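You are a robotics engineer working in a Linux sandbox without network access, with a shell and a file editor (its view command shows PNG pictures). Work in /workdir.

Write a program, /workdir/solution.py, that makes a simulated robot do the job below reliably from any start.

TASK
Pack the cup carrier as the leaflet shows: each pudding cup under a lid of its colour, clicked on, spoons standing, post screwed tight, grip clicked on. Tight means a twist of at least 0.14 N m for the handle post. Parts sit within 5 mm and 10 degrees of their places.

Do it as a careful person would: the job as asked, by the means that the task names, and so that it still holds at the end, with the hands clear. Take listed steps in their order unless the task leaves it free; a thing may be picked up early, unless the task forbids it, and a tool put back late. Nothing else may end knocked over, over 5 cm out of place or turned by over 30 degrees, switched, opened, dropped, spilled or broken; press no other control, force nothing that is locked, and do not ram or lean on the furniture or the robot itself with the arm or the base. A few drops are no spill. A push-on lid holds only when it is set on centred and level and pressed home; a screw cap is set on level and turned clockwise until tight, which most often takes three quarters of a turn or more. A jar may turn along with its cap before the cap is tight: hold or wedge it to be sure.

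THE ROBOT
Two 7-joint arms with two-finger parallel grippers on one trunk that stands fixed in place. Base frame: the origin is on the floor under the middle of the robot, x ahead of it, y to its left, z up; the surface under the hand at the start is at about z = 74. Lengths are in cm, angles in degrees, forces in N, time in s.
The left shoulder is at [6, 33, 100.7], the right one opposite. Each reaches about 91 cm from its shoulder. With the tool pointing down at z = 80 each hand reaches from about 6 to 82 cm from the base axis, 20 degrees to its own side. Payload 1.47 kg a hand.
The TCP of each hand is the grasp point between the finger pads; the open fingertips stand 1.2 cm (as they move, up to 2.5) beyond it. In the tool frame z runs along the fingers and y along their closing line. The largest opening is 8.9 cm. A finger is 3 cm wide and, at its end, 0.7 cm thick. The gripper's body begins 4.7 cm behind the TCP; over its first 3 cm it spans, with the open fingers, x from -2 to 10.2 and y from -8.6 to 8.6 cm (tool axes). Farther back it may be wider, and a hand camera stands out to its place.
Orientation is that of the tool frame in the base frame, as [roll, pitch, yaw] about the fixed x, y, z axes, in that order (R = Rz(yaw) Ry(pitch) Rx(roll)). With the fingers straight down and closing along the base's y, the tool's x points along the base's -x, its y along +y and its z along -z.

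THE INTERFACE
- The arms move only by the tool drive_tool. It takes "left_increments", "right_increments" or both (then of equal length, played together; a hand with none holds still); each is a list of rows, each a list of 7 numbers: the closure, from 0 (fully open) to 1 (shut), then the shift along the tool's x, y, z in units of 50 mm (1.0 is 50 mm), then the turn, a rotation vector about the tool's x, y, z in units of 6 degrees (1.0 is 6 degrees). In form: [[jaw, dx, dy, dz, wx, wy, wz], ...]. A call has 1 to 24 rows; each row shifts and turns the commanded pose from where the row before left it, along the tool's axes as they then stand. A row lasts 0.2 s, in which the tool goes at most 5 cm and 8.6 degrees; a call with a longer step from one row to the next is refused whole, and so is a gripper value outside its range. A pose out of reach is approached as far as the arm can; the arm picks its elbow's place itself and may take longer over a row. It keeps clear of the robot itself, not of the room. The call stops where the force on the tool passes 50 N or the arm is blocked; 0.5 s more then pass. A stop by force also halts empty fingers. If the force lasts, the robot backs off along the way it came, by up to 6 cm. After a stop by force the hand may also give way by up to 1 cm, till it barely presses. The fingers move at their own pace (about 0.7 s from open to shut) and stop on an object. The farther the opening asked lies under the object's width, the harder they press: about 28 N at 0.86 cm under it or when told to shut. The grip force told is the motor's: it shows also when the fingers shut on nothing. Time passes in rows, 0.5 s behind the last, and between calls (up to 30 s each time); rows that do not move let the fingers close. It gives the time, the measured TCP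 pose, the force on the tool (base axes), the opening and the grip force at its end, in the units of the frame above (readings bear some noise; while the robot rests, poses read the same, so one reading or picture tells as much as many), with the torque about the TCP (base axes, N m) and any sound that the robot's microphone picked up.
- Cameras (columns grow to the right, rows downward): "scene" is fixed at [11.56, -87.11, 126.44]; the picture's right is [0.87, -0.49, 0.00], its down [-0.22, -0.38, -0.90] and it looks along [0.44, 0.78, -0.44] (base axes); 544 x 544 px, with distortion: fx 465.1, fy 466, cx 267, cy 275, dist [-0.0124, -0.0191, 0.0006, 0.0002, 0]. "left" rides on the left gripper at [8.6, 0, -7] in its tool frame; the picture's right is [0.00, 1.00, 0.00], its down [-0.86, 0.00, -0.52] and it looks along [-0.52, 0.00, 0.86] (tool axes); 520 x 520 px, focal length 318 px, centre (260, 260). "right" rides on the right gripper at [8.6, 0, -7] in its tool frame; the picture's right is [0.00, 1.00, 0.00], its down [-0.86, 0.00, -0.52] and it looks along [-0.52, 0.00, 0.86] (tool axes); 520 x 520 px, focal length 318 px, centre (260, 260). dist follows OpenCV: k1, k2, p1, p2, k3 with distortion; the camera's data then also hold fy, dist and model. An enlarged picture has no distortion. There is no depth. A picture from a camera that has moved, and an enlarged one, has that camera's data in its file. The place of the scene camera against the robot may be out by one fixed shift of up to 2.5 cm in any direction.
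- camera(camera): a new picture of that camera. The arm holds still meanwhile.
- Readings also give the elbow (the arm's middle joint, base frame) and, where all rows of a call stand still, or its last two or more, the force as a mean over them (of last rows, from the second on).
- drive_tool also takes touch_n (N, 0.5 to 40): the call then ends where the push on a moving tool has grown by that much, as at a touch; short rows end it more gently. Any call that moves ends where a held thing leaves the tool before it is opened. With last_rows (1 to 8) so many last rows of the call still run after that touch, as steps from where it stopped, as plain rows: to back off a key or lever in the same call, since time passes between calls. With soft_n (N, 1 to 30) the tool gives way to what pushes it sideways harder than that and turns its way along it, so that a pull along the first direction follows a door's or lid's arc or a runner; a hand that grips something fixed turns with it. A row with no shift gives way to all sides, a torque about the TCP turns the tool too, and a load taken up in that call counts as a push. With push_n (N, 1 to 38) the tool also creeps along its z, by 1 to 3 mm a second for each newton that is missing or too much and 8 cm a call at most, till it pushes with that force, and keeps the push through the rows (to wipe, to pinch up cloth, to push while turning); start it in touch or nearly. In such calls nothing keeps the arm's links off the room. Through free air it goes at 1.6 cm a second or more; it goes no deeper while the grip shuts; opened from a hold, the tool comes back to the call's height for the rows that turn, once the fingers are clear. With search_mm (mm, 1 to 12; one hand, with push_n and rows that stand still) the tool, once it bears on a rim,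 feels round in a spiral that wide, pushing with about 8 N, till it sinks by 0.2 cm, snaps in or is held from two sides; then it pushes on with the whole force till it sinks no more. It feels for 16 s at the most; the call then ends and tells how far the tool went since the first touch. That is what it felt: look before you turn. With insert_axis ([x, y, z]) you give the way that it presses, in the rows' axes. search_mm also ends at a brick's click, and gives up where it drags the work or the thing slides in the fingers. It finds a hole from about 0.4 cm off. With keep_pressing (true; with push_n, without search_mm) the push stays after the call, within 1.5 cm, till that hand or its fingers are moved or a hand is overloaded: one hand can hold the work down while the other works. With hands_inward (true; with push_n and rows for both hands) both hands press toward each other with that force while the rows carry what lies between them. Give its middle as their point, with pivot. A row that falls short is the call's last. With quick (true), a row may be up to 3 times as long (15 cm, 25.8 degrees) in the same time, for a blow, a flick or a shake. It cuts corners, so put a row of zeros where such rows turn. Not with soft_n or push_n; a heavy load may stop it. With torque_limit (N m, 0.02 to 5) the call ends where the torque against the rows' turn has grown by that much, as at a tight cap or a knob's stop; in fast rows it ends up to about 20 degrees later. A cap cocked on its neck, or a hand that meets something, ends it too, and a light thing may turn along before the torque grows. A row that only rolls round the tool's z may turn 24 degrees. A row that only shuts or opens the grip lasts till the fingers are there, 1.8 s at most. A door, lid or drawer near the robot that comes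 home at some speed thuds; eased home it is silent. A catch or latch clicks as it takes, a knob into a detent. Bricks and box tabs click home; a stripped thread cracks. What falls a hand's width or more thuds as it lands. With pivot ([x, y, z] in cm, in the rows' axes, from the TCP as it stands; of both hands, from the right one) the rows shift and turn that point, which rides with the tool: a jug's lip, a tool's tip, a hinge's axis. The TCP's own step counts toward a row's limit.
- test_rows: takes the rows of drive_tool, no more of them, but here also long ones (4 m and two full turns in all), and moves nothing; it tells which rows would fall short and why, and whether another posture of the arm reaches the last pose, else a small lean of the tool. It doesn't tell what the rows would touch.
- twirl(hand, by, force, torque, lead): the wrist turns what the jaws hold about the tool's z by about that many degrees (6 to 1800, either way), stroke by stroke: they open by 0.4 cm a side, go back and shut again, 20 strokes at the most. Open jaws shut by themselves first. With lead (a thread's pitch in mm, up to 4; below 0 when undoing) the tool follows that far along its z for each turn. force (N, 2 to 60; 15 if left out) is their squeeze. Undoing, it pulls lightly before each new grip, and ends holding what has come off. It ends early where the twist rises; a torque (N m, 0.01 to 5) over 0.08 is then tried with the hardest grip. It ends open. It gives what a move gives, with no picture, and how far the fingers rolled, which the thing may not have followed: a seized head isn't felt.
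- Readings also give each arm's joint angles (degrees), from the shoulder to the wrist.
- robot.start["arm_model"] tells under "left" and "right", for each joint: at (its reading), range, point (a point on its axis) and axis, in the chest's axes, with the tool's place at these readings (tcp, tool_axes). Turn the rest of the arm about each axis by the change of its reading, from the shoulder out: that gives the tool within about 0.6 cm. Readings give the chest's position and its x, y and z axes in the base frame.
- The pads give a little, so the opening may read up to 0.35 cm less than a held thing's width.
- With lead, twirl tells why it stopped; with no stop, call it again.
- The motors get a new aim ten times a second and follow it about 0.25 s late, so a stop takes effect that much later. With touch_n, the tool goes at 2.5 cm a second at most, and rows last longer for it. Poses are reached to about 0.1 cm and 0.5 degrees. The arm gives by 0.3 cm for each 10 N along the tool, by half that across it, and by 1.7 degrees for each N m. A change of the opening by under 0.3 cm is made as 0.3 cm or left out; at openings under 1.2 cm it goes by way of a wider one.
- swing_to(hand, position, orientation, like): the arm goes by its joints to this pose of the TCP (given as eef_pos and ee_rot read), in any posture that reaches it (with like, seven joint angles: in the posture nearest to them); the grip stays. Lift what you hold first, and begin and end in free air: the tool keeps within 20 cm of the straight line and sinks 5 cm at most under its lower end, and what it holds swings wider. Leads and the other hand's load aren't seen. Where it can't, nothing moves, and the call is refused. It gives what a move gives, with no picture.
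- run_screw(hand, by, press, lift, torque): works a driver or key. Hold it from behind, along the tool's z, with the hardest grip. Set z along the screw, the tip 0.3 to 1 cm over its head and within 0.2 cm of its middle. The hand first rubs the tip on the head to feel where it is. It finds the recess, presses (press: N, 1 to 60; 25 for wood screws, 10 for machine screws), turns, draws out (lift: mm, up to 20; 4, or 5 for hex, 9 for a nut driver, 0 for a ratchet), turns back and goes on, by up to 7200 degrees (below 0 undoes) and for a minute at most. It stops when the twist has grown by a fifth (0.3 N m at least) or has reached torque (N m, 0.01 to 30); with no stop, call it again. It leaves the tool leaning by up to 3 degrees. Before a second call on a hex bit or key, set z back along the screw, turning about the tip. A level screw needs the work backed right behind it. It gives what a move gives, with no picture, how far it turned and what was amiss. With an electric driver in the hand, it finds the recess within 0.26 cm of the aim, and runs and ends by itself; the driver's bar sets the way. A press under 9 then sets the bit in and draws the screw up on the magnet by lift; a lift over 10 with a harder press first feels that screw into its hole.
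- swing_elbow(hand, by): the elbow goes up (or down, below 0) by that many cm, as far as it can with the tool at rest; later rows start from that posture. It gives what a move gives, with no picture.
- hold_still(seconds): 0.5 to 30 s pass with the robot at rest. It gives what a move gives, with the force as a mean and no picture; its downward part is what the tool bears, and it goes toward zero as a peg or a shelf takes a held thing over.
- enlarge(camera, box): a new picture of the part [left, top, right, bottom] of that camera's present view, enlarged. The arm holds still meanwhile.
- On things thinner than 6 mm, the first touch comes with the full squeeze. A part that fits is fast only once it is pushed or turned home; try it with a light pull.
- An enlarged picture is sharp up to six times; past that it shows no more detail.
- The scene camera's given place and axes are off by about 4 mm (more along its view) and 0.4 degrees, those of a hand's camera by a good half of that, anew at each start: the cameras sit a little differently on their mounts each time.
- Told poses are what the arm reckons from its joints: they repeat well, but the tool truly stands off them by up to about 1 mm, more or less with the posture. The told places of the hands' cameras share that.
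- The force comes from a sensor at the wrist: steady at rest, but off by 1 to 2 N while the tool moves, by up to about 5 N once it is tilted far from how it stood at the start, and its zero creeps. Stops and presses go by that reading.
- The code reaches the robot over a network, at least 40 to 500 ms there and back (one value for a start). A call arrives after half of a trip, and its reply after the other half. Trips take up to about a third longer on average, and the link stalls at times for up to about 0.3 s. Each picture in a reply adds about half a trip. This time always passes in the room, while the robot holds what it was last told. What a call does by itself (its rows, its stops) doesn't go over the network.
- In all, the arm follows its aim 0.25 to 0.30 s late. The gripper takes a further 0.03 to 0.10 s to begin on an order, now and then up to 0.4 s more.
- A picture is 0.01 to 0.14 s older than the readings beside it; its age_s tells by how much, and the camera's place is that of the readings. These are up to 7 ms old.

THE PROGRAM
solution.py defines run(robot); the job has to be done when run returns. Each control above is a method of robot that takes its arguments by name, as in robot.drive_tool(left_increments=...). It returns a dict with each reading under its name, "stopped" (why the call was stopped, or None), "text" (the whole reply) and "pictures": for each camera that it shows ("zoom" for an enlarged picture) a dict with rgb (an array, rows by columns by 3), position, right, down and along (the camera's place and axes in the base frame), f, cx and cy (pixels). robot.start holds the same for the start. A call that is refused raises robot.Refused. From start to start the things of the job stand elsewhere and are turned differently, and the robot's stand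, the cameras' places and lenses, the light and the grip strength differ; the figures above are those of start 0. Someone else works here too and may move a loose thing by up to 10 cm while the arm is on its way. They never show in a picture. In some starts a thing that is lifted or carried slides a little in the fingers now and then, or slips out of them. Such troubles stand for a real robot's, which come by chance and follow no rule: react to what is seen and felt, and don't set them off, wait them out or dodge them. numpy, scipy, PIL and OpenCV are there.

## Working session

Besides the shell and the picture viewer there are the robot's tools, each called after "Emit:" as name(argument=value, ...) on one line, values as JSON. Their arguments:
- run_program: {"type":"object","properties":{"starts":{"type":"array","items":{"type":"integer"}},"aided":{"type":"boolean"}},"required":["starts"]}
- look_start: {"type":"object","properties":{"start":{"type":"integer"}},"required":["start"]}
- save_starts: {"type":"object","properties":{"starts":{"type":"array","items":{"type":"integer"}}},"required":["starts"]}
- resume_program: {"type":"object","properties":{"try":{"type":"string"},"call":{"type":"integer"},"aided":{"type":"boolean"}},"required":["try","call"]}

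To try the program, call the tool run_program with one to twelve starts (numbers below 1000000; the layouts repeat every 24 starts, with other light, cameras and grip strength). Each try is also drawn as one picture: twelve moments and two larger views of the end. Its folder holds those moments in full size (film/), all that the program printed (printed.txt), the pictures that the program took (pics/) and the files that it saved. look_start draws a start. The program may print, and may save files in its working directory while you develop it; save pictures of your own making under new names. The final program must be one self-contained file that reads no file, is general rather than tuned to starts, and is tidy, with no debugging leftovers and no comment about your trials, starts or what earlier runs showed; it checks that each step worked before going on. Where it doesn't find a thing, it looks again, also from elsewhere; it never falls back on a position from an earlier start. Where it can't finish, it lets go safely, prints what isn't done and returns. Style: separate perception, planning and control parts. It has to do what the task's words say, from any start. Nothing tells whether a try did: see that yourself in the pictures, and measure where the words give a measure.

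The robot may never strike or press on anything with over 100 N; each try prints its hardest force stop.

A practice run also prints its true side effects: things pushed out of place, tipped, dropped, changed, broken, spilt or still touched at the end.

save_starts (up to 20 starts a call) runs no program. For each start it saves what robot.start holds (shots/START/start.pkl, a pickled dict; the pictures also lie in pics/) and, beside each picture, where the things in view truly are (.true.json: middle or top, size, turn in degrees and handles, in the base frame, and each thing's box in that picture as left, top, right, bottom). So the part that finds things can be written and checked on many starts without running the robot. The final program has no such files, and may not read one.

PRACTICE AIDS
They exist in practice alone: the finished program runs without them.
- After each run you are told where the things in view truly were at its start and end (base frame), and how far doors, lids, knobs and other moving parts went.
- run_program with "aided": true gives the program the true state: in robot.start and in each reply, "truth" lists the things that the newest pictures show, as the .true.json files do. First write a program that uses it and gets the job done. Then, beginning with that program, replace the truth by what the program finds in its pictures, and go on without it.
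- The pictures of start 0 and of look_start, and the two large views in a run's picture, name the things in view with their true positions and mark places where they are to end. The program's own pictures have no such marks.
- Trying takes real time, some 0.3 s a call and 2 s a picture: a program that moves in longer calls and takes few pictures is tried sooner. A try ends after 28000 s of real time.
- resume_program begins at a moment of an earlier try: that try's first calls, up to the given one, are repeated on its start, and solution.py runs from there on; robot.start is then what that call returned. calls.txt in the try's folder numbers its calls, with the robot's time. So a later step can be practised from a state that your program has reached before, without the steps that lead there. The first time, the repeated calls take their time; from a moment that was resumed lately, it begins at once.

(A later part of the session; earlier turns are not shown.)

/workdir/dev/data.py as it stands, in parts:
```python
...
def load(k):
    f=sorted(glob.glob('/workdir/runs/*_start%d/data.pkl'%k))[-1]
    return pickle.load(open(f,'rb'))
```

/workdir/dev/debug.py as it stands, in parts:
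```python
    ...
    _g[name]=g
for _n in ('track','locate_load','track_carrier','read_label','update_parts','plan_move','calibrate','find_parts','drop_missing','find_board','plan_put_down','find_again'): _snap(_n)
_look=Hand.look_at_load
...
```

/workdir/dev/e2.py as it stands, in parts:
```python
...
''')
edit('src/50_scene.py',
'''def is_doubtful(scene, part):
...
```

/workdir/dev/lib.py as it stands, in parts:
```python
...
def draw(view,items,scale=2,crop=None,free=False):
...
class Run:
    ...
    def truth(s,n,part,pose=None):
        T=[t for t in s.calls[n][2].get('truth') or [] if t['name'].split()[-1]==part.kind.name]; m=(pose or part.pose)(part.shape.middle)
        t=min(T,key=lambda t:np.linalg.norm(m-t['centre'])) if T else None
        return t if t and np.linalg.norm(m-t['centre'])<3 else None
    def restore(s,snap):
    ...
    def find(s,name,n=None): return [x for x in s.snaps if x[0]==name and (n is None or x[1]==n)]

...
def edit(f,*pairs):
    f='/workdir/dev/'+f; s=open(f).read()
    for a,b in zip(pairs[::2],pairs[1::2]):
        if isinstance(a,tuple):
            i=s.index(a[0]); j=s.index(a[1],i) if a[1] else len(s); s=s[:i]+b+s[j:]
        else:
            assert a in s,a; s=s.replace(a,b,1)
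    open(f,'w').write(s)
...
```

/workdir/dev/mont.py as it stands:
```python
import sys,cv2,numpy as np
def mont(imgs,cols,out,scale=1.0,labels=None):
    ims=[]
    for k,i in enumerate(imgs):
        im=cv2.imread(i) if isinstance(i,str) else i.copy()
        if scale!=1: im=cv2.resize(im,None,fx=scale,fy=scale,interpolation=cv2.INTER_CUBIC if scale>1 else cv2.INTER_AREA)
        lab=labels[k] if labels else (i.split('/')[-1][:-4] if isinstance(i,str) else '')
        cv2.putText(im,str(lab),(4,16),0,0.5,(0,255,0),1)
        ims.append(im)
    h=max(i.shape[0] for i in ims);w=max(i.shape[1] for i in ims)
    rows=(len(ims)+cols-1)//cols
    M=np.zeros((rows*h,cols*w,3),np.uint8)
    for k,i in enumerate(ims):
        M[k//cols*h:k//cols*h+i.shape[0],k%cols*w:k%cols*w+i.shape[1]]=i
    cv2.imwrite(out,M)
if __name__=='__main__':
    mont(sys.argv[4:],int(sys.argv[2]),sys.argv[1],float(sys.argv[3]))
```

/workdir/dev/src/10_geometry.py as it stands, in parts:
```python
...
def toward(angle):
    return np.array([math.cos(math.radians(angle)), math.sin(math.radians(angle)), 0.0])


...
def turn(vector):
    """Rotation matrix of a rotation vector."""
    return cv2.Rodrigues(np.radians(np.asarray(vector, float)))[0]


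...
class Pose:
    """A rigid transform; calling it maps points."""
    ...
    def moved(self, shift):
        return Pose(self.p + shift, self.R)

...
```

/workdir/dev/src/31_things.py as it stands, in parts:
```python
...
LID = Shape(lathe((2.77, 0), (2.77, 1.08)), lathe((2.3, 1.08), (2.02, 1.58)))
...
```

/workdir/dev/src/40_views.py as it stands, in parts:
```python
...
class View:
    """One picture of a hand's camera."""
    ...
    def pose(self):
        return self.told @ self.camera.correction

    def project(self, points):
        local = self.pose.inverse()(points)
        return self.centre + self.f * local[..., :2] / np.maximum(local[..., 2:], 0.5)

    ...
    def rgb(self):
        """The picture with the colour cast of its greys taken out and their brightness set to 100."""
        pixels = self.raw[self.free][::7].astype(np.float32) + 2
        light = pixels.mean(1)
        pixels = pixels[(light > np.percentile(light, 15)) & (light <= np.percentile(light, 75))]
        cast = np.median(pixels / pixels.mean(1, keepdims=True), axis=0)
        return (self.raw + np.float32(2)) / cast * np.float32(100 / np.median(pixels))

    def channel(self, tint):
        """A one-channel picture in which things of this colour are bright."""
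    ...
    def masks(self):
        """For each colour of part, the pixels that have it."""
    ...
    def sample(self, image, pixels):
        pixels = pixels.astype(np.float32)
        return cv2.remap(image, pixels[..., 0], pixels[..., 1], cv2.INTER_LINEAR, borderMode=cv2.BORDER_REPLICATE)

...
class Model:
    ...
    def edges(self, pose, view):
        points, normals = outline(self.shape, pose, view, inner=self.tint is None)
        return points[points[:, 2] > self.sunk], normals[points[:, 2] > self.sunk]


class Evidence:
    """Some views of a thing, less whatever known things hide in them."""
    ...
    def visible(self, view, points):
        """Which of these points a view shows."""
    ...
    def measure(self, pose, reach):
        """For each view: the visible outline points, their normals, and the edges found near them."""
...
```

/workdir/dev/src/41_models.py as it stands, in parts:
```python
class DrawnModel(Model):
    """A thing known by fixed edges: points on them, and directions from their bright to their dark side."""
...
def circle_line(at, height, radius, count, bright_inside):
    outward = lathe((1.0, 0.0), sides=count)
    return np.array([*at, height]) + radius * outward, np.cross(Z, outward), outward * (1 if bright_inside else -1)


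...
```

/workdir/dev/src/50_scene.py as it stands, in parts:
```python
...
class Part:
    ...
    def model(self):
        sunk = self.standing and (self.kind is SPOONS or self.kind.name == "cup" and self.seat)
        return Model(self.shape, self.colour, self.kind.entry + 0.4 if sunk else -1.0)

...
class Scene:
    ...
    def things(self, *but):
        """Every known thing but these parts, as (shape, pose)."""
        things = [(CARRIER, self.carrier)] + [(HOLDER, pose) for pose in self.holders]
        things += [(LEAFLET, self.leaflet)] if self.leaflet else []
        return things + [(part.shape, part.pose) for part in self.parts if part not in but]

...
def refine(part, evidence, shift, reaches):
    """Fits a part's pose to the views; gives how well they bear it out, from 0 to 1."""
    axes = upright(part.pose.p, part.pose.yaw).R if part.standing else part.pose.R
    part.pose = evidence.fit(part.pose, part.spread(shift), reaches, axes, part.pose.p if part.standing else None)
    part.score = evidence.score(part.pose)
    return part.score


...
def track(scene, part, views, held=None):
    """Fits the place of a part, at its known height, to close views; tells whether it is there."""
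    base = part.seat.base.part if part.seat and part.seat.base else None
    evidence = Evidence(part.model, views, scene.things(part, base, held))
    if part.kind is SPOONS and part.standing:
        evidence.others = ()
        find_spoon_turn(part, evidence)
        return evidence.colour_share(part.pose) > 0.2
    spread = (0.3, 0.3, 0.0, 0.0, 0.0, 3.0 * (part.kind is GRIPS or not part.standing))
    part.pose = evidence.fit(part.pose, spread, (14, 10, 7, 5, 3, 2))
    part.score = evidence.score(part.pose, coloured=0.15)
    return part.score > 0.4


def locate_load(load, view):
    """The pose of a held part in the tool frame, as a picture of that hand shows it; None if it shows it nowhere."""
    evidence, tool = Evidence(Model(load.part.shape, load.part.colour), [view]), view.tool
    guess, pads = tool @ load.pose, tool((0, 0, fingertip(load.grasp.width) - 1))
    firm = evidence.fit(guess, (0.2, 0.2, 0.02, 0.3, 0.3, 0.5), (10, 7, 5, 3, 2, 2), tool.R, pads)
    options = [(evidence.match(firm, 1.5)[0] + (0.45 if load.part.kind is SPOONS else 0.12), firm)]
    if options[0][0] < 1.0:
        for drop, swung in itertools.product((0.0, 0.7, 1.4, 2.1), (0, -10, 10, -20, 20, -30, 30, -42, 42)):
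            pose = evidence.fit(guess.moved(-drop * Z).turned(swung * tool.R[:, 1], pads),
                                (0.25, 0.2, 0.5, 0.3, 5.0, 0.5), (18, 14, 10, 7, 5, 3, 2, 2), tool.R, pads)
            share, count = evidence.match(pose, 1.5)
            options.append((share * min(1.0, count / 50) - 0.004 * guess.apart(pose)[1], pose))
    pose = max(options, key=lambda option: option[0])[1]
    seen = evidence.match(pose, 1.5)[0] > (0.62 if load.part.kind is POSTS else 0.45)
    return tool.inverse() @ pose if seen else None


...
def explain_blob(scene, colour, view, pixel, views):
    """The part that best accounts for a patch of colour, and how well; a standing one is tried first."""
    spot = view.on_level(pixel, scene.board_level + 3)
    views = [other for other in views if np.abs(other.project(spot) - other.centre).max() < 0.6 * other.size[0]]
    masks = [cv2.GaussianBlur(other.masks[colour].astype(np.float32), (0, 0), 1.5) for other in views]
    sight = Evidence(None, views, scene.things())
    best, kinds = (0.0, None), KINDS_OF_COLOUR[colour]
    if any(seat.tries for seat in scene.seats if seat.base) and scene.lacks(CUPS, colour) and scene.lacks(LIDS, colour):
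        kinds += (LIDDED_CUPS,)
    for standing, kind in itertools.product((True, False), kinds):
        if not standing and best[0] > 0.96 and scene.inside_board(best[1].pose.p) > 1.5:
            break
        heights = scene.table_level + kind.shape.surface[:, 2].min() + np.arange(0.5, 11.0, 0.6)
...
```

```bash
cd /workdir/dev; cat src/41_models.py; sed -n 34,290p src/40_views.py
```

```text
class DrawnModel(Model):
    """A thing known by fixed edges: points on them, and directions from their bright to their dark side."""

    def __init__(self, shape, lines):
        super().__init__(shape, "white")
        self.points, self.tangents, self.darker = (np.concatenate(column) for column in zip(*lines))

    def edges(self, pose, view):
        pixels = view.project(pose(self.points))
        normals = (view.project(pose(self.points + 0.01 * self.tangents)) - pixels)[:, ::-1] * (1, -1)
        side = ((view.project(pose(self.points + 0.01 * self.darker)) - pixels) * normals).sum(1)
        return self.points, normals * (np.sign(side) / (np.linalg.norm(normals, axis=1) + 1e-9))[:, None]


def circle_line(at, height, radius, count, bright_inside):
    outward = lathe((1.0, 0.0), sides=count)
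    return np.array([*at, height]) + radius * outward, np.cross(Z, outward), outward * (1 if bright_inside else -1)


def straight_line(a, b, darker, count):
    return np.linspace(a, b, count), np.tile(unit(np.subtract(b, a)), (count, 1)), np.tile(darker, (count, 1))


def carrier_model(taken=()):
    """The carrier's edges, without the rings and sockets at these places."""
    lines = [circle_line(at, RING_TOP, radius, 28, outer)
             for at in RINGS if at not in taken for radius, outer in ((2.69, True), (2.29, False))]
    lines += [circle_line(at, SOCKET_TOP - depth, radius, 12, outer)
              for at in SOCKETS if at not in taken for radius, depth, outer in ((0.85, 0.0, True), (0.47, 0.15, False))]
    corner = np.append(PLATE_HALF, PLATE_TOP - 0.1)
    for s in (1, -1):
        lines.append(straight_line(corner * (s, -0.9, 1), corner * (s, 0.9, 1), s * X, 20))
        lines.append(straight_line(corner * (-0.9, s, 1), corner * (0.9, s, 1), s * Y, 14))
    return DrawnModel(CARRIER, lines)


def scan(model, views, turns, low, high, height, step, count=4, points_used=140):
    """The poses on a level grid at which a model's outline best follows the edges in some views."""
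    xs, ys = np.arange(low[0], high[0], step), np.arange(low[1], high[1], step)
    votes, seen = np.zeros((2, len(turns), len(xs), len(ys)))
    tile = max(1, round(9.0 / step))
    for view in views:
        blur = max(0.8, 0.45 * step * view.f / (view.pose.p[2] - height))
        image = cv2.GaussianBlur(np.log(view.channel("white")), (0, 0), blur)
        slope = np.stack([cv2.Sobel(image, -1, 1, 0), cv2.Sobel(image, -1, 0, 1)], 2) * blur / 8
        slope /= np.linalg.norm(slope, axis=2, keepdims=True) + 0.02
        field = np.dstack([slope, np.ones_like(image)]) * view.free[..., None]
        for (k, R), i, j in itertools.product(enumerate(turns), range(0, len(xs), tile), range(0, len(ys), tile)):
            cell = k, slice(i, i + tile), slice(j, j + tile)
            places = np.stack(np.meshgrid(xs[cell[1]], ys[cell[2]], [height], indexing="ij"), -1)[:, :, 0]
            middle = Pose(places.mean((0, 1)), R)
            if np.abs(view.project(middle.p) - view.centre).max() > view.size[0]:
                continue
            points, normals = model.edges(middle, view)
            keep = slice(None, None, 1 + len(points) // points_used)
            found = view.sample(field, view.project(places.reshape(-1, 1, 3) + points[keep] @ R.T))
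            agreement = -(found[..., :2] * normals[keep]).sum(2)
            if model.tint is None:
                agreement = np.abs(agreement) - np.abs((found[..., 1::-1] * (1, -1) * normals[keep]).sum(2))
            votes[cell] += agreement.mean(1).reshape(places.shape[:2])
            seen[cell] += found[..., 2].mean(1).reshape(places.shape[:2])
    score = votes / (seen + 0.7)
    peaks = np.argwhere(score >= maximum_filter(score, (3, 7, 7)))
    peaks = sorted(peaks, key=lambda peak: -score[tuple(peak)])[:count]
    return [Pose((xs[i], ys[j], height), turns[k]) for k, i, j in peaks]


CARRIER_MODEL = carrier_model()


def calibrate(views, carrier):
    """Learns the cameras' mounts from views of the carrier at its known height; gives the carrier's pose."""
    marks, sightings = CARRIER_MODEL.points[::5], []
    for view in views:
        evidence = Evidence(CARRIER_MODEL, [view])
        pose = evidence.fit(carrier, (1, 1, 1, 1, 1, 2), (14, 12, 9, 6, 4, 3, 2, 2))
        share, count = evidence.match(pose)
        if share > 0.55 and count > 200:
            pixels = view.project(pose(marks))
            sightings.append((view, marks[view.shows(pixels)], pixels[view.shows(pixels)]))
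    cameras = list(dict.fromkeys(view.camera for view, *_ in sightings))

    def apply(state):
        for camera, error in zip(cameras, state[3:].reshape(-1, 6)):
            camera.set_error(error)
        return carrier.turned(state[2] * Z).moved(flat(state))

    def misfit(state):
        pose = apply(state)
        gaps = [(view.project(pose(shown)) - pixels).ravel() * 0.3 for view, shown, pixels in sightings]
        return np.concatenate(gaps + [state[:3] * 0.1] + list(state[3:].reshape(-1, 6) / Camera.SPREAD))

    return apply(least_squares(misfit, np.zeros(3 + 6 * len(cameras))).x)

class View:
    """One picture of a hand's camera."""

    def __init__(self, picture, camera, tool, opening):
        axes = np.stack([picture["right"], picture["down"], picture["along"]], 1)
        self.told = Pose(picture["position"], Rotation.from_matrix(axes).as_matrix())
        self.camera, self.tool, self.opening = camera, tool, opening
        self.f, self.centre = picture["f"], np.array([picture["cx"], picture["cy"]]) - 0.5
        self.raw = np.asarray(picture["rgb"])
        self.size = np.array(self.raw.shape[1::-1])
        self.channels = {}

    @property
    def pose(self):
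        return self.told @ self.camera.correction

    def project(self, points):
        local = self.pose.inverse()(points)
        return self.centre + self.f * local[..., :2] / np.maximum(local[..., 2:], 0.5)

    def on_level(self, pixel, height):
        """Where the ray through a pixel meets a level plane."""
        pose = self.pose
        ray = pose.R @ np.append((np.asarray(pixel) - self.centre) / self.f, 1.0)
        return pose.p + ray * (height - pose.p[2]) / min(ray[2], -0.05)

    def paint(self, image, corners, value):
        hull = cv2.convexHull(np.round(self.project(corners) * 8).astype(np.int32))
        cv2.fillConvexPoly(image, hull, value, shift=3)

    def silhouette(self, shape, pose):
        image = np.zeros(self.raw.shape[:2], np.uint8)
        for solid in shape.solids:
            self.paint(image, pose(solid), 1)
        return image > 0

    @cached_property
    def free(self):
        """Pixels that are neither on the picture's border nor behind the hand itself."""
        image = np.ones(self.raw.shape[:2], np.uint8)
        for corners in box_corners(*hand_boxes(self.opening))[:9]:
            self.paint(image, self.tool(corners), 0)
        return cv2.erode(image, np.ones((5, 5)), borderValue=0) > 0

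    def hide(self, shape, pose):
        self.free &= cv2.dilate(self.silhouette(shape, pose).astype(np.uint8), np.ones((9, 9))) == 0

    def shows(self, pixels):
        u, v = np.moveaxis(np.clip(np.round(pixels), 0, self.size - 1).astype(int), -1, 0)
        return self.free[v, u]

    @cached_property
    def rgb(self):
        """The picture with the colour cast of its greys taken out and their brightness set to 100."""
        pixels = self.raw[self.free][::7].astype(np.float32) + 2
        light = pixels.mean(1)
        pixels = pixels[(light > np.percentile(light, 15)) & (light <= np.percentile(light, 75))]
        cast = np.median(pixels / pixels.mean(1, keepdims=True), axis=0)
        return (self.raw + np.float32(2)) / cast * np.float32(100 / np.median(pixels))

    def channel(self, tint):
        """A one-channel picture in which things of this colour are bright."""
        if tint not in self.channels:
            image = self.rgb @ np.float32(TINTS[tint])
            if tint == "brown":  # yellow and pink things would be brighter still
                others = cv2.erode((self.masks["yellow"] | self.masks["pink"]).astype(np.uint8), np.ones((5, 5)))
                image[(cv2.dilate(others, np.ones((9, 9))) > 0) & ~self.masks["brown"]] = 0.0
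            self.channels[tint] = image
        return self.channels[tint]

    @cached_property
    def masks(self):
        """For each colour of part, the pixels that have it."""
        red, green, blue = np.moveaxis(cv2.GaussianBlur(self.rgb, (0, 0), 0.8), 2, 0)
        light = (red + green + blue) / 3
        a, b = (red - green) / light, ((red + green) / 2 - blue) / light
        hue, depth = np.degrees(np.arctan2(b, a)), np.hypot(a, b)
        masks = {"pink": (hue > -10) & (hue <= 31) & (depth > 0.17) & (light > 45),
                 "brown": (hue > 31) & (hue <= 55) & (depth > 0.28) & (light < 125),
                 "yellow": (hue > 58) & (hue <= 112) & (depth > 0.29),
                 "teal": (np.abs(wrap(hue - 199)) < 20) & (depth > 0.25)}
        return {colour: mask & self.free for colour, mask in masks.items()}

    def sample(self, image, pixels):
        pixels = pixels.astype(np.float32)
        return cv2.remap(image, pixels[..., 0], pixels[..., 1], cv2.INTER_LINEAR, borderMode=cv2.BORDER_REPLICATE)

    def depth(self, things):
        """For each pixel, roughly how far off the nearest of these (shape, pose) pairs is."""
        eye = self.pose.p
        solids = [pose(solid) for shape, pose in things for solid in shape.solids]
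        solids = [(np.linalg.norm(s.mean(0) - eye), s) for s in solids
                  if ((s - eye) @ self.pose.axis).min() > 1 and np.ptp(s, axis=0).max() < 15]
        image = np.full(self.raw.shape[:2], 1e3, np.float32)
        for distance, solid in sorted(solids, key=lambda pair: -pair[0]):
            self.paint(image, solid, float(distance))
        return cv2.erode(image, np.ones((5, 5)))


def outline(shape, pose, view, inner=False, spacing=3.0):
    """Points on a shape's outline, in its own frame, and the outline's normals in the picture."""
    points, normals, hulls = [], [], []
    for solid in shape.solids:
        pixels = view.project(pose(solid))
        loop = cv2.convexHull(pixels.astype(np.float32), returnPoints=False)[:, 0]
        ahead = np.roll(loop, -1)
        sides = pixels[ahead] - pixels[loop]
        lengths = np.linalg.norm(sides, axis=1) + 1e-9
        ends = np.cumsum(lengths)
        count = int(np.clip(ends[-1] / spacing, 8, 360 / spacing))
        along = (np.arange(count) + 0.5) * ends[-1] / count
        side = np.searchsorted(ends, along)
        rest = ((ends[side] - along) / lengths[side])[:, None]
        outward = sides[:, ::-1] * (1, -1) / lengths[:, None]
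        points.append(solid[loop[side]] * rest + solid[ahead[side]] * (1 - rest))
        normals.append(outward[side])
        hulls.append((outward, (outward * pixels[loop]).sum(1)))
    eye = pose.inverse()(view.pose.p)[2]
    nearness = [-abs(solid[:, 2].mean() - eye) for solid in shape.solids]
    for i, own in enumerate(points):
        pixels, shown = view.project(pose(own)), np.ones(len(own), bool)
        for j, (outward, offsets) in enumerate(hulls):
            if j != i and (not inner or nearness[j] > nearness[i]):
                shown &= (pixels @ outward.T - offsets).max(1) > (0.7 if nearness[j] > nearness[i] else 0.0)
        points[i], normals[i] = own[shown], normals[i][shown]
    return np.concatenate(points), np.concatenate(normals)


def find_edges(view, tint, pixels, normals, reach):
    """Offset along each normal to the clearest edge within reach, and that edge's contrast."""
    steps = np.arange(-reach - 2.5, reach + 2.6, 0.5)
    line = pixels[:, None] + steps[:, None] * normals[:, None]
    across = normals[:, None, ::-1] * (1, -1)

    def slope(name):
        profile = sum(view.sample(view.channel(name), line + k * across) for k in (-1, 0, 1)) / 3
        return -2 * gaussian_filter1d(profile, 1.6, axis=1, order=1)

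    contrast = np.abs(slope("white")) if tint is None else slope(tint)
    if tint not in (None, "white"):
        contrast = np.where(contrast > 0, np.hypot(contrast, np.minimum(np.abs(slope("white")), 2 * contrast)), 0)
    strength = np.tanh(contrast / 2.5) if tint is None else contrast  # glints are not to outshine an outline
    weighted = np.where(np.abs(steps) <= reach, strength * np.exp(-0.7 * (steps / reach) ** 2), -np.inf)
    weighted[:, 1:-1][(contrast[:, 1:-1] < contrast[:, :-2]) | (contrast[:, 1:-1] < contrast[:, 2:])] = -np.inf
    best, rows = weighted.argmax(1).clip(1, len(steps) - 2), np.arange(len(pixels))
    before, peak, after = (contrast[rows, best + k] for k in (-1, 0, 1))
    shift = np.clip((after - before) / (2 * np.maximum(2 * peak - before - after, 1e-6)), -0.5, 0.5)
    return steps[best] + 0.5 * shift, np.where(np.isfinite(weighted[rows, best]), peak, 0.0)


class Model:
    """How a thing looks: its shape, its colour if it has one, and how deep it stands in a holder."""

    def __init__(self, shape, tint, sunk=-1.0):
        self.shape, self.tint, self.sunk = shape, tint, sunk

    def edges(self, pose, view):
        points, normals = outline(self.shape, pose, view, inner=self.tint is None)
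        return points[points[:, 2] > self.sunk], normals[points[:, 2] > self.sunk]


class Evidence:
    """Some views of a thing, less whatever known things hide in them."""

    def __init__(self, model, views, others=()):
        self.model = model
        self.views, self.others, self.depths = views, others, {}

    def visible(self, view, points):
        """Which of these points a view shows."""
        pixels = view.project(points)
        shown = view.shows(pixels)
        if self.others and shown.any():
            if view not in self.depths:
                self.depths[view] = view.depth(self.others)
            u, v = np.round(pixels[shown]).astype(int).T
            shown[shown] = self.depths[view][v, u] > np.linalg.norm(points[shown] - view.pose.p, axis=1)
        return shown

    def colour_share(self, pose):
        """How much of the thing's place in the views has its colour."""
        points = self.model.shape.surface
        points = pose(points[points[:, 2] > self.model.sunk] * (0.8, 0.8, 1.0))
        hits = [view.masks[self.model.tint][tuple(np.round(view.project(points[self.visible(view, points)]))
                                                  .astype(int).T[::-1])] for view in self.views]
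        return np.concatenate(hits + [[False]]).mean()

    def measure(self, pose, reach):
        """For each view: the visible outline points, their normals, and the edges found near them."""
        for view in self.views:
            middle = view.pose.inverse()(pose(self.model.shape.middle))
            if middle[2] < 4 or np.abs(middle[:2]).max() - self.model.shape.radius > 0.85 * middle[2]:
                continue
            points, normals = self.model.edges(pose, view)
            points = pose(points)
            pixels, shown = view.project(points), self.visible(view, points)
            if shown.sum() >= 6:
                offsets, contrast = find_edges(view, self.model.tint, pixels[shown], normals[shown], reach)
                yield view, points[shown], normals[shown], offsets, contrast

    def match(self, pose, tolerance=1.2):
        """The share of the visible outline that lies on an edge, and the number of points seen."""
        hits = [(np.abs(offsets) < tolerance) & (contrast > 1.5)
                for *_, offsets, contrast in self.measure(pose, 3.0)]
        hits = np.concatenate(hits) if hits else np.zeros(0)
        return (hits.mean() if len(hits) else 0.0), len(hits)

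    def match_all_round(self, pose, tolerance):
        """Like match, but edges of all directions count alike, so that two straight lines are not enough."""
        hits, seen = np.zeros((2, 3))
        for _, _, normals, offsets, contrast in self.measure(pose, 3.0):
            doubled = (normals @ (1, 1j)) ** 2
            groups = np.minimum(np.abs(np.angle(doubled / doubled.mean(), deg=True)) // 60, 2).astype(int)
            hits += np.bincount(groups, (np.abs(offsets) < tolerance) & (contrast > 1.5), 3)
            seen += np.bincount(groups, minlength=3)
        return np.mean((hits + 0.5) / (seen + 2)), seen.sum()

    def score(self, pose, tolerance=1.5, enough=30, coloured=0.5):
        """How well the views bear a pose out, from 0 to 1, if so many points are seen and so much is coloured."""
        share, count = (self.match if self.model.tint else self.match_all_round)(pose, tolerance)
        share *= min(1.0, count / enough)
        return share * min(1.0, self.colour_share(pose) / coloured) if self.model.tint else share

    def fit(self, guess, spread, reaches=(10, 6, 4, 2.5, 2), axes=np.eye(3), pivot=None):
        """The pose near a guess that puts the outline on the edges.

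        The spread tells how far the guess may be off: three shifts along the axes, three turns about them.
        """
        pivot = guess(self.model.shape.middle) if pivot is None else pivot
        firmness, state, pose = np.maximum(spread, 1e-4) ** -2.0, np.zeros(6), guess
        for reach in reaches:
            rows, gaps, weights = [], [], []
            for view, points, normals, offsets, contrast in self.measure(pose, reach):
                local = view.pose.inverse()(points)
                slant = (normals * local[:, :2]).sum(1) / local[:, 2]
                push = np.column_stack([normals, -slant]) * view.f / local[:, 2:] @ view.pose.R.T @ axes
                lever = (points - pivot) @ axes - state[:3]
                rows.append(np.hstack([push, np.radians(np.cross(lever, push))]))
                gaps.append(offsets)
                weights.append(np.clip(contrast / 4 - 0.25, 0, 1) * min(0.4, 24 / len(offsets)))
            if not rows:
                break
            rows, gaps, weights = np.vstack(rows), np.concatenate(gaps), np.concatenate(weights)
            step = np.zeros(6)
            for scale in np.geomspace(reach, max(reach / 5, 0.5), 5):
                trust = weights / (1 + ((gaps - rows @ step) / scale) ** 2) / max(1.0, reach / 2.5) ** 2
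                step = np.linalg.solve(rows.T * trust @ rows + np.diag(firmness),
                                       rows.T @ (trust * gaps) - firmness * state)
            state += step
            pose = guess.turned(axes @ state[3:], pivot).moved(axes @ state[:3])
        return pose
```

```bash
cd /workdir/dev; grep -hE "FAILED" ../runs/02[35]_*/log.txt | cut -c1-150 | awk '{k=$3$4$5$6} !s[substr(k,1,16)]++' | head -30; python3 - <<'P'
from lib import *
ims=[]
for name,n in (('025_start69',737),('023_start44',374),('023_start45',448),('025_start48',543)):
    R=Run(name); sn=R.find('track',n)[0]; sc,part,views=R.restore(sn)[:3]; track(sc,part,views); v=views[0]
    ims.append(draw(v,[(part.model,part.pose)],1.3,(part.middle,130)))
cv2.imwrite('/tmp/m.png',np.hstack(ims))
P
```

```text
 226   track yellow cup[58.7 24.3 78.1] t0 y146 s0.00 moved [-0.13  0.06  0.  ] FAILED  [no truth]
 117   track brown cup[55.6 34.7 78.1] t0 y-114 s0.00 moved [-0.01  0.01 -0.  ] FAILED  [no truth]
 211   track yellow cup[65.2 13.7 78.1] t0 y-90 s0.00 moved [ 0.2  -0.19  0.  ] FAILED  [no truth]
 346   track spoon[57.1 16.3 77. ] t90 y59 s0.14 LYING moved [-0.03  0.04 -0.  ] FAILED  [err [-0.21 -0.05  1.04] tilt 90 yawerr 0]
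 455   track yellow cup[87.  24.4 76.3] t83 y-124 s0.26 LYING moved [-0.34  0.06  0.  ] FAILED  [err [ 1.03 -0.01 -0.01] tilt 84 yawerr 45]
 137   track pink cup[58.4  5.9 78.1] t0 y0 s0.00 moved [-0.11  0.32 -0.  ] FAILED  [no truth]
 374   track brown lid[ 43.1 -26.8  76.2] t33 y-0 s0.35 LYING moved [ 0.39 -0.14  0.  ] FAILED  [err [ 0.41 -0.04  0.06] tilt 30 yawerr 22]
 151   track brown cup[56.9 19.4 78.1] t0 y68 s0.00 moved [-0.02  0.02 -0.  ] FAILED  [no truth]
 448   track brown lid[ 67.3 -43.5  76.2] t33 y0 s0.33 LYING moved [-0.04  0.05 -0.  ] FAILED  [err [0.09 0.15 0.07] tilt 31 yawerr -164]
 431   track pink cup[58.2 18.5 78.1] t0 y86 s0.00 moved [ 0.01  0.   -0.  ] FAILED  [no truth]
 543   track brown lid[ 56.5 -48.6  76.2] t35 y-80 s0.33 LYING moved [-0.06  0.05 -0.  ] FAILED  [err [-0.09  0.1   0.08] tilt 31 yawerr 8]
 126   track brown cup[46.4 12.2 78.1] t0 y158 s0.16 moved [ 0.29  0.03 -0.  ] FAILED  [err [-2.05 -2.09  0.02] tilt 0 yawerr -1]
 219   track brown cup[51.3 30.5 78.2] t0 y126 s0.00 moved [-0.01  0.06 -0.  ] FAILED  [no truth]
 135   track pink cup[58.5  5.4 78.1] t0 y-0 s0.00 moved [ 0.04 -0.01  0.  ] FAILED  [no truth]
 531   track brown lid[ 67.2 -43.7  76.1] t32 y0 s0.33 LYING moved [-0.01 -0.06 -0.  ] FAILED  [err [0.04 0.   0.05] tilt 31 yawerr -164]
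 562   track pink lid[ 56.  -38.6  76.3] t0 y-0 s0.28 moved [-0.3  0.3  0. ] FAILED  [no truth]
```

View /tmp/m.png

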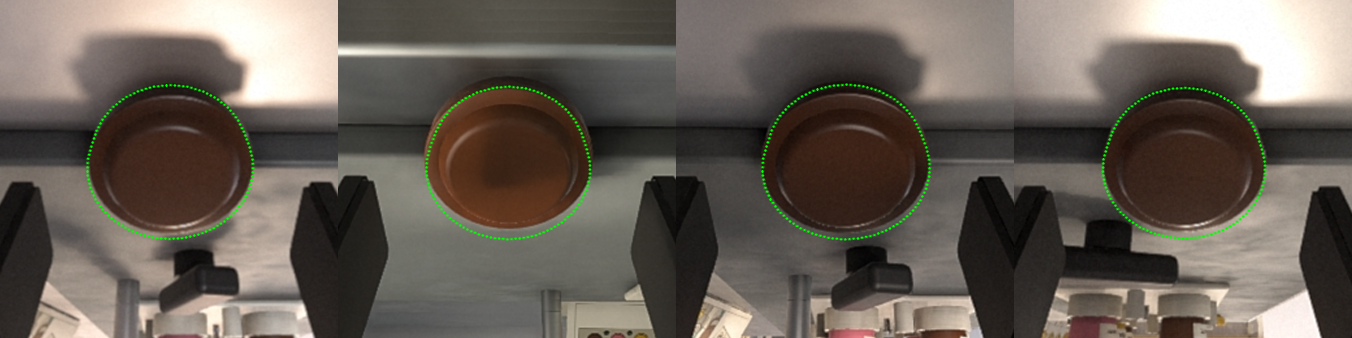

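```bash
cd /workdir/dev; sed -n 1,9p src/40_views.py; cat > /tmp/b.py <<'P'
from lib import *
import lib
old=View.channel
def mk(c):
    def ch(self,tint):
        if tint not in self.channels:
            im=old(self,tint)
            if tint=='brown' and c:
                self.channels[tint]=im*np.maximum(1.0,(70+c)/(cv2.GaussianBlur(self.rgb.mean(2),(0,0),1.0)+c))
        return self.channels[tint]
    return ch
res={}
for d in sorted(glob.glob('/workdir/runs/02[35]_*')):
    R=Run(d.split('/')[-1]); k=0
    for sn in R.find('track'):
        st=sn[2]['parts'][sn[3][1][1]]
        if st[1]!='brown' or (st[3] and np.random.RandomState(sn[1]).rand()>0.3): continue
        if not st[3]:
            k+=1
            if k>4: continue
        for c in (0,30,10):
            View.channel=mk(c)
            try: a=R.restore(sn)
            except Exception as e: break
            part=a[1]; t=R.truth(a[2][0].n,part)
            if not t or (t['tilt']>150): break
            track(*a); res.setdefault((part.kind.name,part.standing,c),[]).append((part.score,np.linalg.norm((part.middle-t['centre'])[:2])))
for k in sorted(res):
    a=np.array(res[k]); print(k,len(a),'score',np.percentile(a[:,0],[0,10,25,50]),'err',np.percentile(a[:,1],[50,90,100]))
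P
time python3 - < /tmp/b.py
```

```text
# ======================================================================================
# Perception: pictures, outlines and pose fitting
# ======================================================================================

# Mixes of red, green and blue in which a thing stands out from the grey around it.
TINTS = {"pink": (1.0, -0.9, -0.1), "yellow": (0.55, 0.45, -1.0), "brown": (1.0, -0.45, -0.55),
         "teal": (-1.0, 0.6, 0.4), "white": (0.2, 0.2, 0.2)}


('cup', False, 0) 4 score [0.73 0.81 0.93 1.  ] err [0.1  0.14 0.15]
('cup', False, 10) 4 score [0.71 0.79 0.92 0.99] err [0.09 0.14 0.15]
('cup', False, 30) 4 score [0.72 0.8  0.91 0.99] err [0.09 0.14 0.15]
('cup', True, 0) 118 score [0.67 0.88 0.96 0.99] err [0.12 0.25 0.41]
('cup', True, 10) 118 score [0.54 0.68 0.78 0.94] err [0.13 0.25 0.36]
('cup', True, 30) 118 score [0.62 0.77 0.92 0.98] err [0.12 0.25 0.33]
('lid', False, 0) 17 score [0.32 0.33 0.33 0.41] err [0.14 0.39 0.42]
('lid', False, 10) 17 score [0.25 0.38 0.42 0.51] err [0.1  0.24 0.42]
('lid', False, 30) 17 score [0.34 0.41 0.45 0.53] err [0.1  0.23 0.42]
('lid', True, 0) 17 score [0.57 0.76 0.84 0.92] err [0.12 0.19 0.2 ]
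('lid', True, 10) 17 score [0.53 0.7  0.84 0.95] err [0.11 0.19 0.19]
('lid', True, 30) 17 score [0.57 0.74 0.84 0.95] err [0.11 0.19 0.19]
real	0m20.310s
user	0m19.426s
sys	0m0.980s
```

```bash
cd /workdir/dev; cat > /tmp/b.py <<'P'
from lib import *
def rough(ev,pose,margin=0.4):
    hits=[]
    for view,points,normals,_,_ in ev.measure(pose,1.0):
        step=normals*margin*view.f/np.linalg.norm(points-view.pose.p,axis=1,keepdims=True)
        mask=cv2.GaussianBlur(view.masks[ev.model.tint].astype(np.float32),(0,0),1.5)
        px=view.project(points); a,b=view.sample(mask,np.stack([px-step,px+step]))
        hits.append(a-b)
    return np.concatenate(hits+[[0]]).mean()
rows=[]
for d in sorted(glob.glob('/workdir/runs/02[35]_*')):
    R=Run(d.split('/')[-1]); k=0
    for sn in R.find('track'):
        st=sn[2]['parts'][sn[3][1][1]]
        if st[3] or not st[1] or st[0]=='spoon': continue
        k+=1
        if k>7: continue
        try: a=R.restore(sn)
        except Exception as e: continue
        sc,part,views=a[:3]; t=R.truth(views[0].n,part)
        if not t or (t['tilt']>150): continue
        track(*a); ev=Evidence(part.model,views,sc.things(part))
        rows.append((part.score,rough(ev,part.pose),np.linalg.norm((part.middle-t['centre'])[:2]),max(rough(ev,part.pose.moved(0.9*toward(b))) for b in range(0,360,45)),str(part)))
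for r in sorted(rows)[:16]: print(np.array(r[:4]),r[4])
print(np.percentile([r[1] for r in rows],[0,10,50]),np.percentile([r[3] for r in rows],[50,90,100]))
P
time python3 - < /tmp/b.py
```

```text
[0.26 0.42 1.03 0.89] yellow cup
[0.32 0.87 0.42 0.89] brown lid
[0.33 0.74 0.14 0.56] brown lid
[0.33 0.78 0.09 0.64] brown lid
[0.33 0.87 0.04 0.59] brown lid
[0.33 0.83 0.07 0.65] brown lid
[0.33 0.87 0.18 0.66] brown lid
[0.35 0.76 0.07 0.63] brown lid
[0.35 0.85 0.42 0.89] brown lid
[0.37 0.84 0.07 0.63] brown lid
[0.37 0.93 0.06 0.59] brown lid
[0.38 0.76 0.08 0.61] brown lid
[0.41 0.82 0.14 0.64] brown lid
[0.42 0.84 0.09 0.59] brown lid
[0.47 0.68 0.38 0.81] brown lid
[0.47 0.77 0.28 0.63] brown lid
[0.42 0.76 0.87] [0.56 0.66 0.89]
real	0m4.462s
user	0m4.475s
sys	0m0.166s
```

```bash
cd /workdir/dev; python3 - <<'P'
from lib import *
edit('src/40_views.py',"    def match_all_round(",'''    def rough_match(self, pose, margin=0.4):
        """The share of the outline that has the thing's colour this far inside it, and not this far outside."""
        hits = [[0.0]]
        for view, points, normals, *_ in self.measure(pose, 1.0):
            step = normals * margin * view.f / np.linalg.norm(points - view.pose.p, axis=1, keepdims=True)
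            inside, outside = view.sample(view.soft_mask(self.model.tint), view.project(points) + [-step, step])
            hits.append(inside - outside)
        return np.concatenate(hits).mean()

    def match_all_round(''',"    def sample(self, image, pixels):",'''    def soft_mask(self, colour):
        return cv2.GaussianBlur(self.masks[colour].astype(np.float32), (0, 0), 1.5)

    def sample(self, image, pixels):''')
edit('src/50_scene.py',"    return part.score > 0.4\n","    return part.score > 0.4 or bool(part.colour) and evidence.rough_match(part.pose) > 0.65\n",
"[cv2.GaussianBlur(other.masks[colour].astype(np.float32), (0, 0), 1.5) for other in views]","[other.soft_mask(colour) for other in views]")
rows=[]
for name,ns in (('025_start48',(410,)),('025_start56',(1042,)),('025_start50',(None,))):
    R=Run(name); row=[]
    T=[s for s in R.find('track') if s[2]['parts'][s[3][1][1]][0]=='lid']
    inv=[s for s in T if not s[2]['parts'][s[3][1][1]][3] and s[1]>=(ns[0] or 720)][0]
    up=[s for s in T if s[2]['parts'][s[3][1][1]][3] and s[2]['parts'][s[3][1][1]][1]==inv[2]['parts'][inv[3][1][1]][1]][0]
    for sn in (up,inv):
        sc,part,views=R.restore(sn)[:3]; row.append(draw(views[0],[],1.3,(part.middle,90)))
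        ll=[s for s in R.find('locate_load') if s[1]>sn[1]][0]; load,v=R.restore(ll); row.append(draw(v,[],1.0,((v.tool@load.pose)(LID.middle),117)))
    rows.append(np.hstack([cv2.resize(r,(234,234)) for r in row]))
cv2.imwrite('/tmp/m.png',np.vstack(rows))
P
```

```text
(no output)
```

View /tmp/m.png

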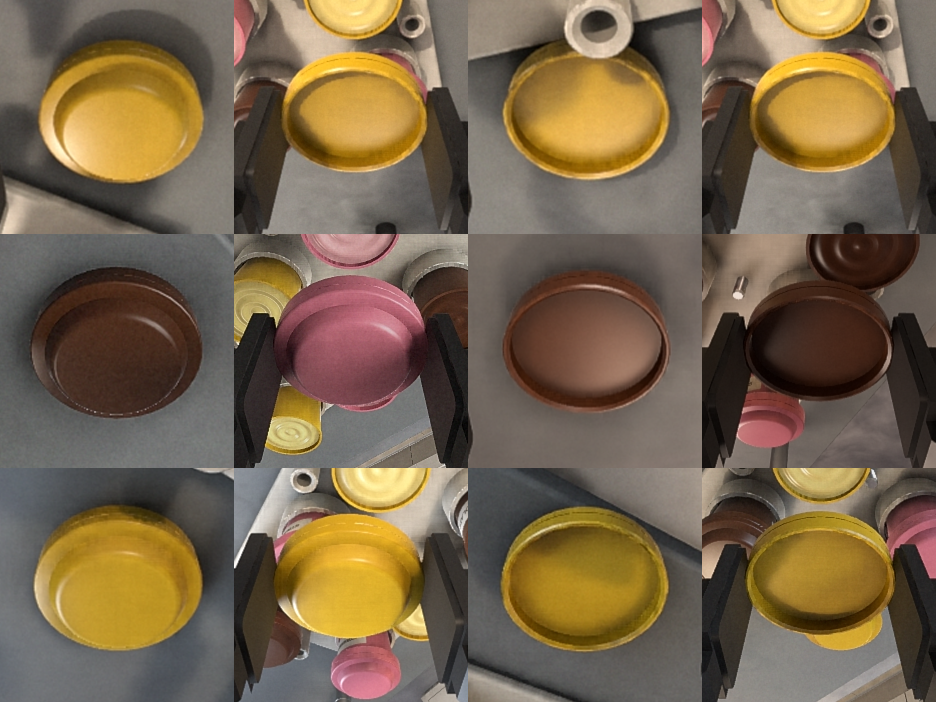

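```bash
cd /workdir/dev; cat > /tmp/c.py <<'P'
from lib import *
FLIP=Pose((0,0,1.08),turn(180*Y))
def ring(views,pose,r,z,others):
    out=[]
    ev=Evidence(None,views,others)
    m=DrawnModel(LID,[circle_line((0,0),z,r,48,True)])
    for v in views:
        if np.linalg.norm(v.pose.p-pose.p)>33 or (pose.p-v.pose.p)@v.pose.axis<5: continue
        p,n=m.edges(pose,v); p=pose(p); s=ev.visible(v,p)
        if s.sum()<10: continue
        px=v.project(p[s]); L=np.log(v.channel('white')+5)
        st=np.arange(-2.5,2.6,0.5); pr=v.sample(L,px[:,None]+st[:,None]*n[s][:,None])
        out.append(np.abs(pr[:,3:]-pr[:,:-3]).max(1))
    return np.mean(np.minimum(np.concatenate(out),0.25)) if out else np.nan
rows=[]
for d in sorted(glob.glob('/workdir/runs/02[35]_*')):
    R=Run(d.split('/')[-1]); k=0
    for sn in R.find('find_again'):
        st=sn[2]['parts'][sn[3][1][1]]
        if st[0]!='lid': continue
        k+=1
        if k>7: break
        try: sc,part,views=R.restore(sn)
        except Exception as e: continue
        views=views[:2]; t=R.truth(views[0].n,part) or R.truth(views[1].n,part)
        if not t: continue
        if part.pose.tilt>90: part.pose=part.pose@FLIP
        part.standing=False
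        refine(part,Evidence(part.model,views,sc.things(part)),0.5,(8,6,4,3,2))
        o=sc.things(part); a=part.pose; b=a@FLIP
        rows.append((t['tilt']>90,d[-2:],sn[1],part.colour,round(a.tilt),round(t['tilt']),np.array([part.score,ring(views,a,2.02,1.58,o),ring(views,a,1.9,1.58,o),ring(views,b,2.55,0,o),ring(views,b,2.45,0,o)])))
for r in sorted(rows,key=lambda r:r[0])[::2]: print(*r)
P
time python3 - < /tmp/c.py
```

```text
False 24 84 pink 2 0 [0.97 0.16 0.15 0.09 0.1 ]
False 24 117 brown 1 0 [0.96 0.19 0.17 0.09 0.13]
False 29 81 pink 15 14 [0.98 0.17 0.16 0.07 0.15]
False 44 93 yellow 17 15 [0.99 0.17 0.16 0.11 0.13]
False 44 109 brown 32 31 [1.   0.19 0.17 0.12 0.16]
False 44 478 brown 32 30 [0.98 0.19 0.18 0.15 0.14]
False 45 495 brown 32 31 [0.99 0.21 0.21 0.14 0.15]
False 47 84 pink 7 0 [0.9  0.12 0.11 0.14 0.1 ]
False 48 97 brown 35 32 [0.99 0.2  0.19 0.14 0.16]
False 48 592 brown 34 31 [1.   0.2  0.19 0.14 0.15]
False 50 102 brown 33 30 [0.91 0.2  0.19 0.13 0.13]
False 56 83 pink 31 30 [0.99 0.16 0.15 0.09 0.14]
False 57 551 yellow 9 9 [0.95 0.16 0.15 0.06 0.11]
False 69 423 brown 32 31 [0.95 0.18 0.17 0.13 0.13]
False 69 527 brown 32 31 [0.95 0.17 0.17 0.13 0.13]
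False 69 629 brown 32 31 [0.94 0.18 0.17 0.13 0.13]
False 70 89 brown 27 13 [0.8  0.17 0.15 0.18 0.16]
True 48 407 yellow 1 180 [0.92 0.11 0.08 0.23 0.21]
True 56 394 brown 1 180 [0.94 0.14 0.11 0.24 0.2 ]
True 56 720 brown 2 180 [0.93 0.12 0.08 0.24 0.21]
True 56 1038 brown 1 180 [0.87 0.12 0.09 0.23 0.2 ]
True 57 679 brown 1 180 [0.94 0.12 0.09 0.22 0.18]
True 57 848 brown 1 180 [0.93 0.12 0.09 0.22 0.19]
True 70 453 yellow 4 180 [0.93 0.13 0.11 0.24 0.21]
True 70 659 yellow 1 180 [0.88 0.12 0.1  0.24 0.2 ]
real	0m12.852s
user	0m12.459s
sys	0m0.444s
```

```bash
cd /workdir/dev; cat src/10_geometry.py | sed -n 1,121p | grep -nE "^def |^class |    def |\"\"\"" | cut -c1-130; grep -B8 -E "fell short|While with" ../runs/025_start{50,57,62}/log.txt | grep -vE "carrier|load shift|track" | cut -c20-210 | head -40
```

```text
9:def unit(v):
13:def flat(v):
17:def wrap(angle):
21:def bearing(v):
25:def toward(angle):
29:def cross(a, b):
33:def angle_between(a, b):
37:def turn(vector):
38:    """Rotation matrix of a rotation vector."""
42:def turn_of(matrix):
43:    """Rotation vector of a rotation matrix."""
47:def swing(a, b):
48:    """Rotation vector of the shortest turn from direction a to direction b."""
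55:class Pose:
56:    """A rigid transform; calling it maps points."""
58:    def __init__(self, p=(0.0, 0.0, 0.0), R=None):
62:    def __matmul__(self, other):
65:    def __call__(self, points):
68:    def inverse(self):
71:    def moved(self, shift):
74:    def turned(self, vector, pivot=None):
78:    def apart(self, other):
79:        """The distance and the angle between two poses."""
84:    def axis(self):
88:    def tilt(self):
92:    def yaw(self):
96:def upright(p, yaw=0.0):
100:def tool_pose(p, heading, lean=(0.0, 0.0, 0.0)):
101:    """Tool pose from its heading (the side its camera is on) and its lean off the vertical."""
105:def heading_and_lean(tool):
111:def box_distance(points, low, high):
112:    """Signed distance of each point to the nearest of some axis-aligned boxes."""
117:def within(points, low, high):
118:    """Those of the points that lie in an axis-aligned box."""
/log.txt- 861   feel short 2.94 lateral [ 0.03 -0.03] F [-0.6  0.1  0.4]
/log.txt- 866   cannot follow right twist 27
/log.txt- 868   untwist right -> 0
/log.txt- 871     ! right hand out of reach, approached as far as the arm can: row 1 (row 1: the arm is stretched; short by 0.5 cm and 0.0 degrees)
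/log.txt: 871 PRINT Looking again: the right arm fell short.

/log.txt- 616   cannot follow right twist 15
/log.txt- 618   untwist right -> 0
/log.txt- 621     ! right hand out of reach, approached as far as the arm can: row 1 (row 1: the arm is stretched; short by 0.4 cm and 0.0 degrees)
/log.txt- 623     ! right hand out of reach, approached as far as the arm can: row 1 (row 1: the arm is stretched; short by 0.5 cm and 1.0 degrees)
/log.txt- 624   feel short 2.52 lateral [-0.35  0.03] F [ 0.   0.  -0.3]
/log.txt- 625     ! right hand out of reach, approached as far as the arm can: row 1 (row 1: the arm is stretched; short by 1.3 cm and 0.0 degrees)
/log.txt: 625 PRINT Looking again: the right arm fell short.

/log.txt- 679 SURVEY [1, 1, 6, 1, 1] seated 6 4s grip[ 70.2 -39.5  77.2] t1 y24 s0.69 LYING; brown lid[57.8 13.2 77. ] t2 y-22 s0.95 LYING
/log.txt- 679 PLAN brown lid[57.8 13.2 77. ] t2 y-22 s0.95 LYING left w5.5/7.2 c0.0 h-0 l-4 -> brown lid at (4.5, 8.0) h-8 l-6 1s clock 946
/log.txt- 684   feel short -0.02 lateral [-0.01  0.02] F [0.4 0.3 0.3]
/log.txt- 692     ! left hand out of reach, approached as far as the arm can: row 1 (row 1: the arm is stretched; short by 1.3 cm and 1.0 degrees)
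/log.txt: 692 PRINT Looking again: the left arm fell short.

/log.txt- 781   feel short 2.69 lateral [-0.03 -0.  ] F [-0.4  0.6  1.4]
/log.txt- 787     ! left hand out of reach, approached as far as the arm can: row 2 (row 2: the arm is stretched; short by 0.5 cm and 0.0 degrees)
/log.txt- 789     ! left hand out of reach, approached as far as the arm can: row 1 (row 1: the arm is stretched; short by 0.3 cm and 1.0 degrees)
/log.txt- 791   feel short 2.72 lateral [-0.19  0.11] F [-0.1  0.5  0.6]
/log.txt- 792     ! left hand out of reach, approached as far as the arm can: row 1 (row 1: the arm is stretched; short by 1.0 cm and 1.0 degrees)
/log.txt: 792 PRINT Looking again: the left arm fell short.

/log.txt-1024     ! right hand out of reach, approached as far as the arm can: row 3 (row 3: joint 5, 6 at its end (1 is at the shoulder); short by 0.2 cm and 6.0 degrees)
/log.txt-1025   cannot follow right twist 200
/log.txt-1027     ! right hand out of reach, approached as far as the arm can: row 3 (row 3: joint 5, 6 at its end (1 is at the shoulder); short by 0.2 cm and 6.0 degrees)
/log.txt-1028   cannot follow right twist 200
/log.txt-1030     ! right hand out of reach, approached as far as the arm can: row 3 (row 3: joint 5, 6 at its end (1 is at the shoulder); short by 0.2 cm and 6.0 degrees)
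/log.txt-1031   cannot follow right twist 201
/log.txt:1031 PRINT While withdrawing: there is no way there for the right hand.
```

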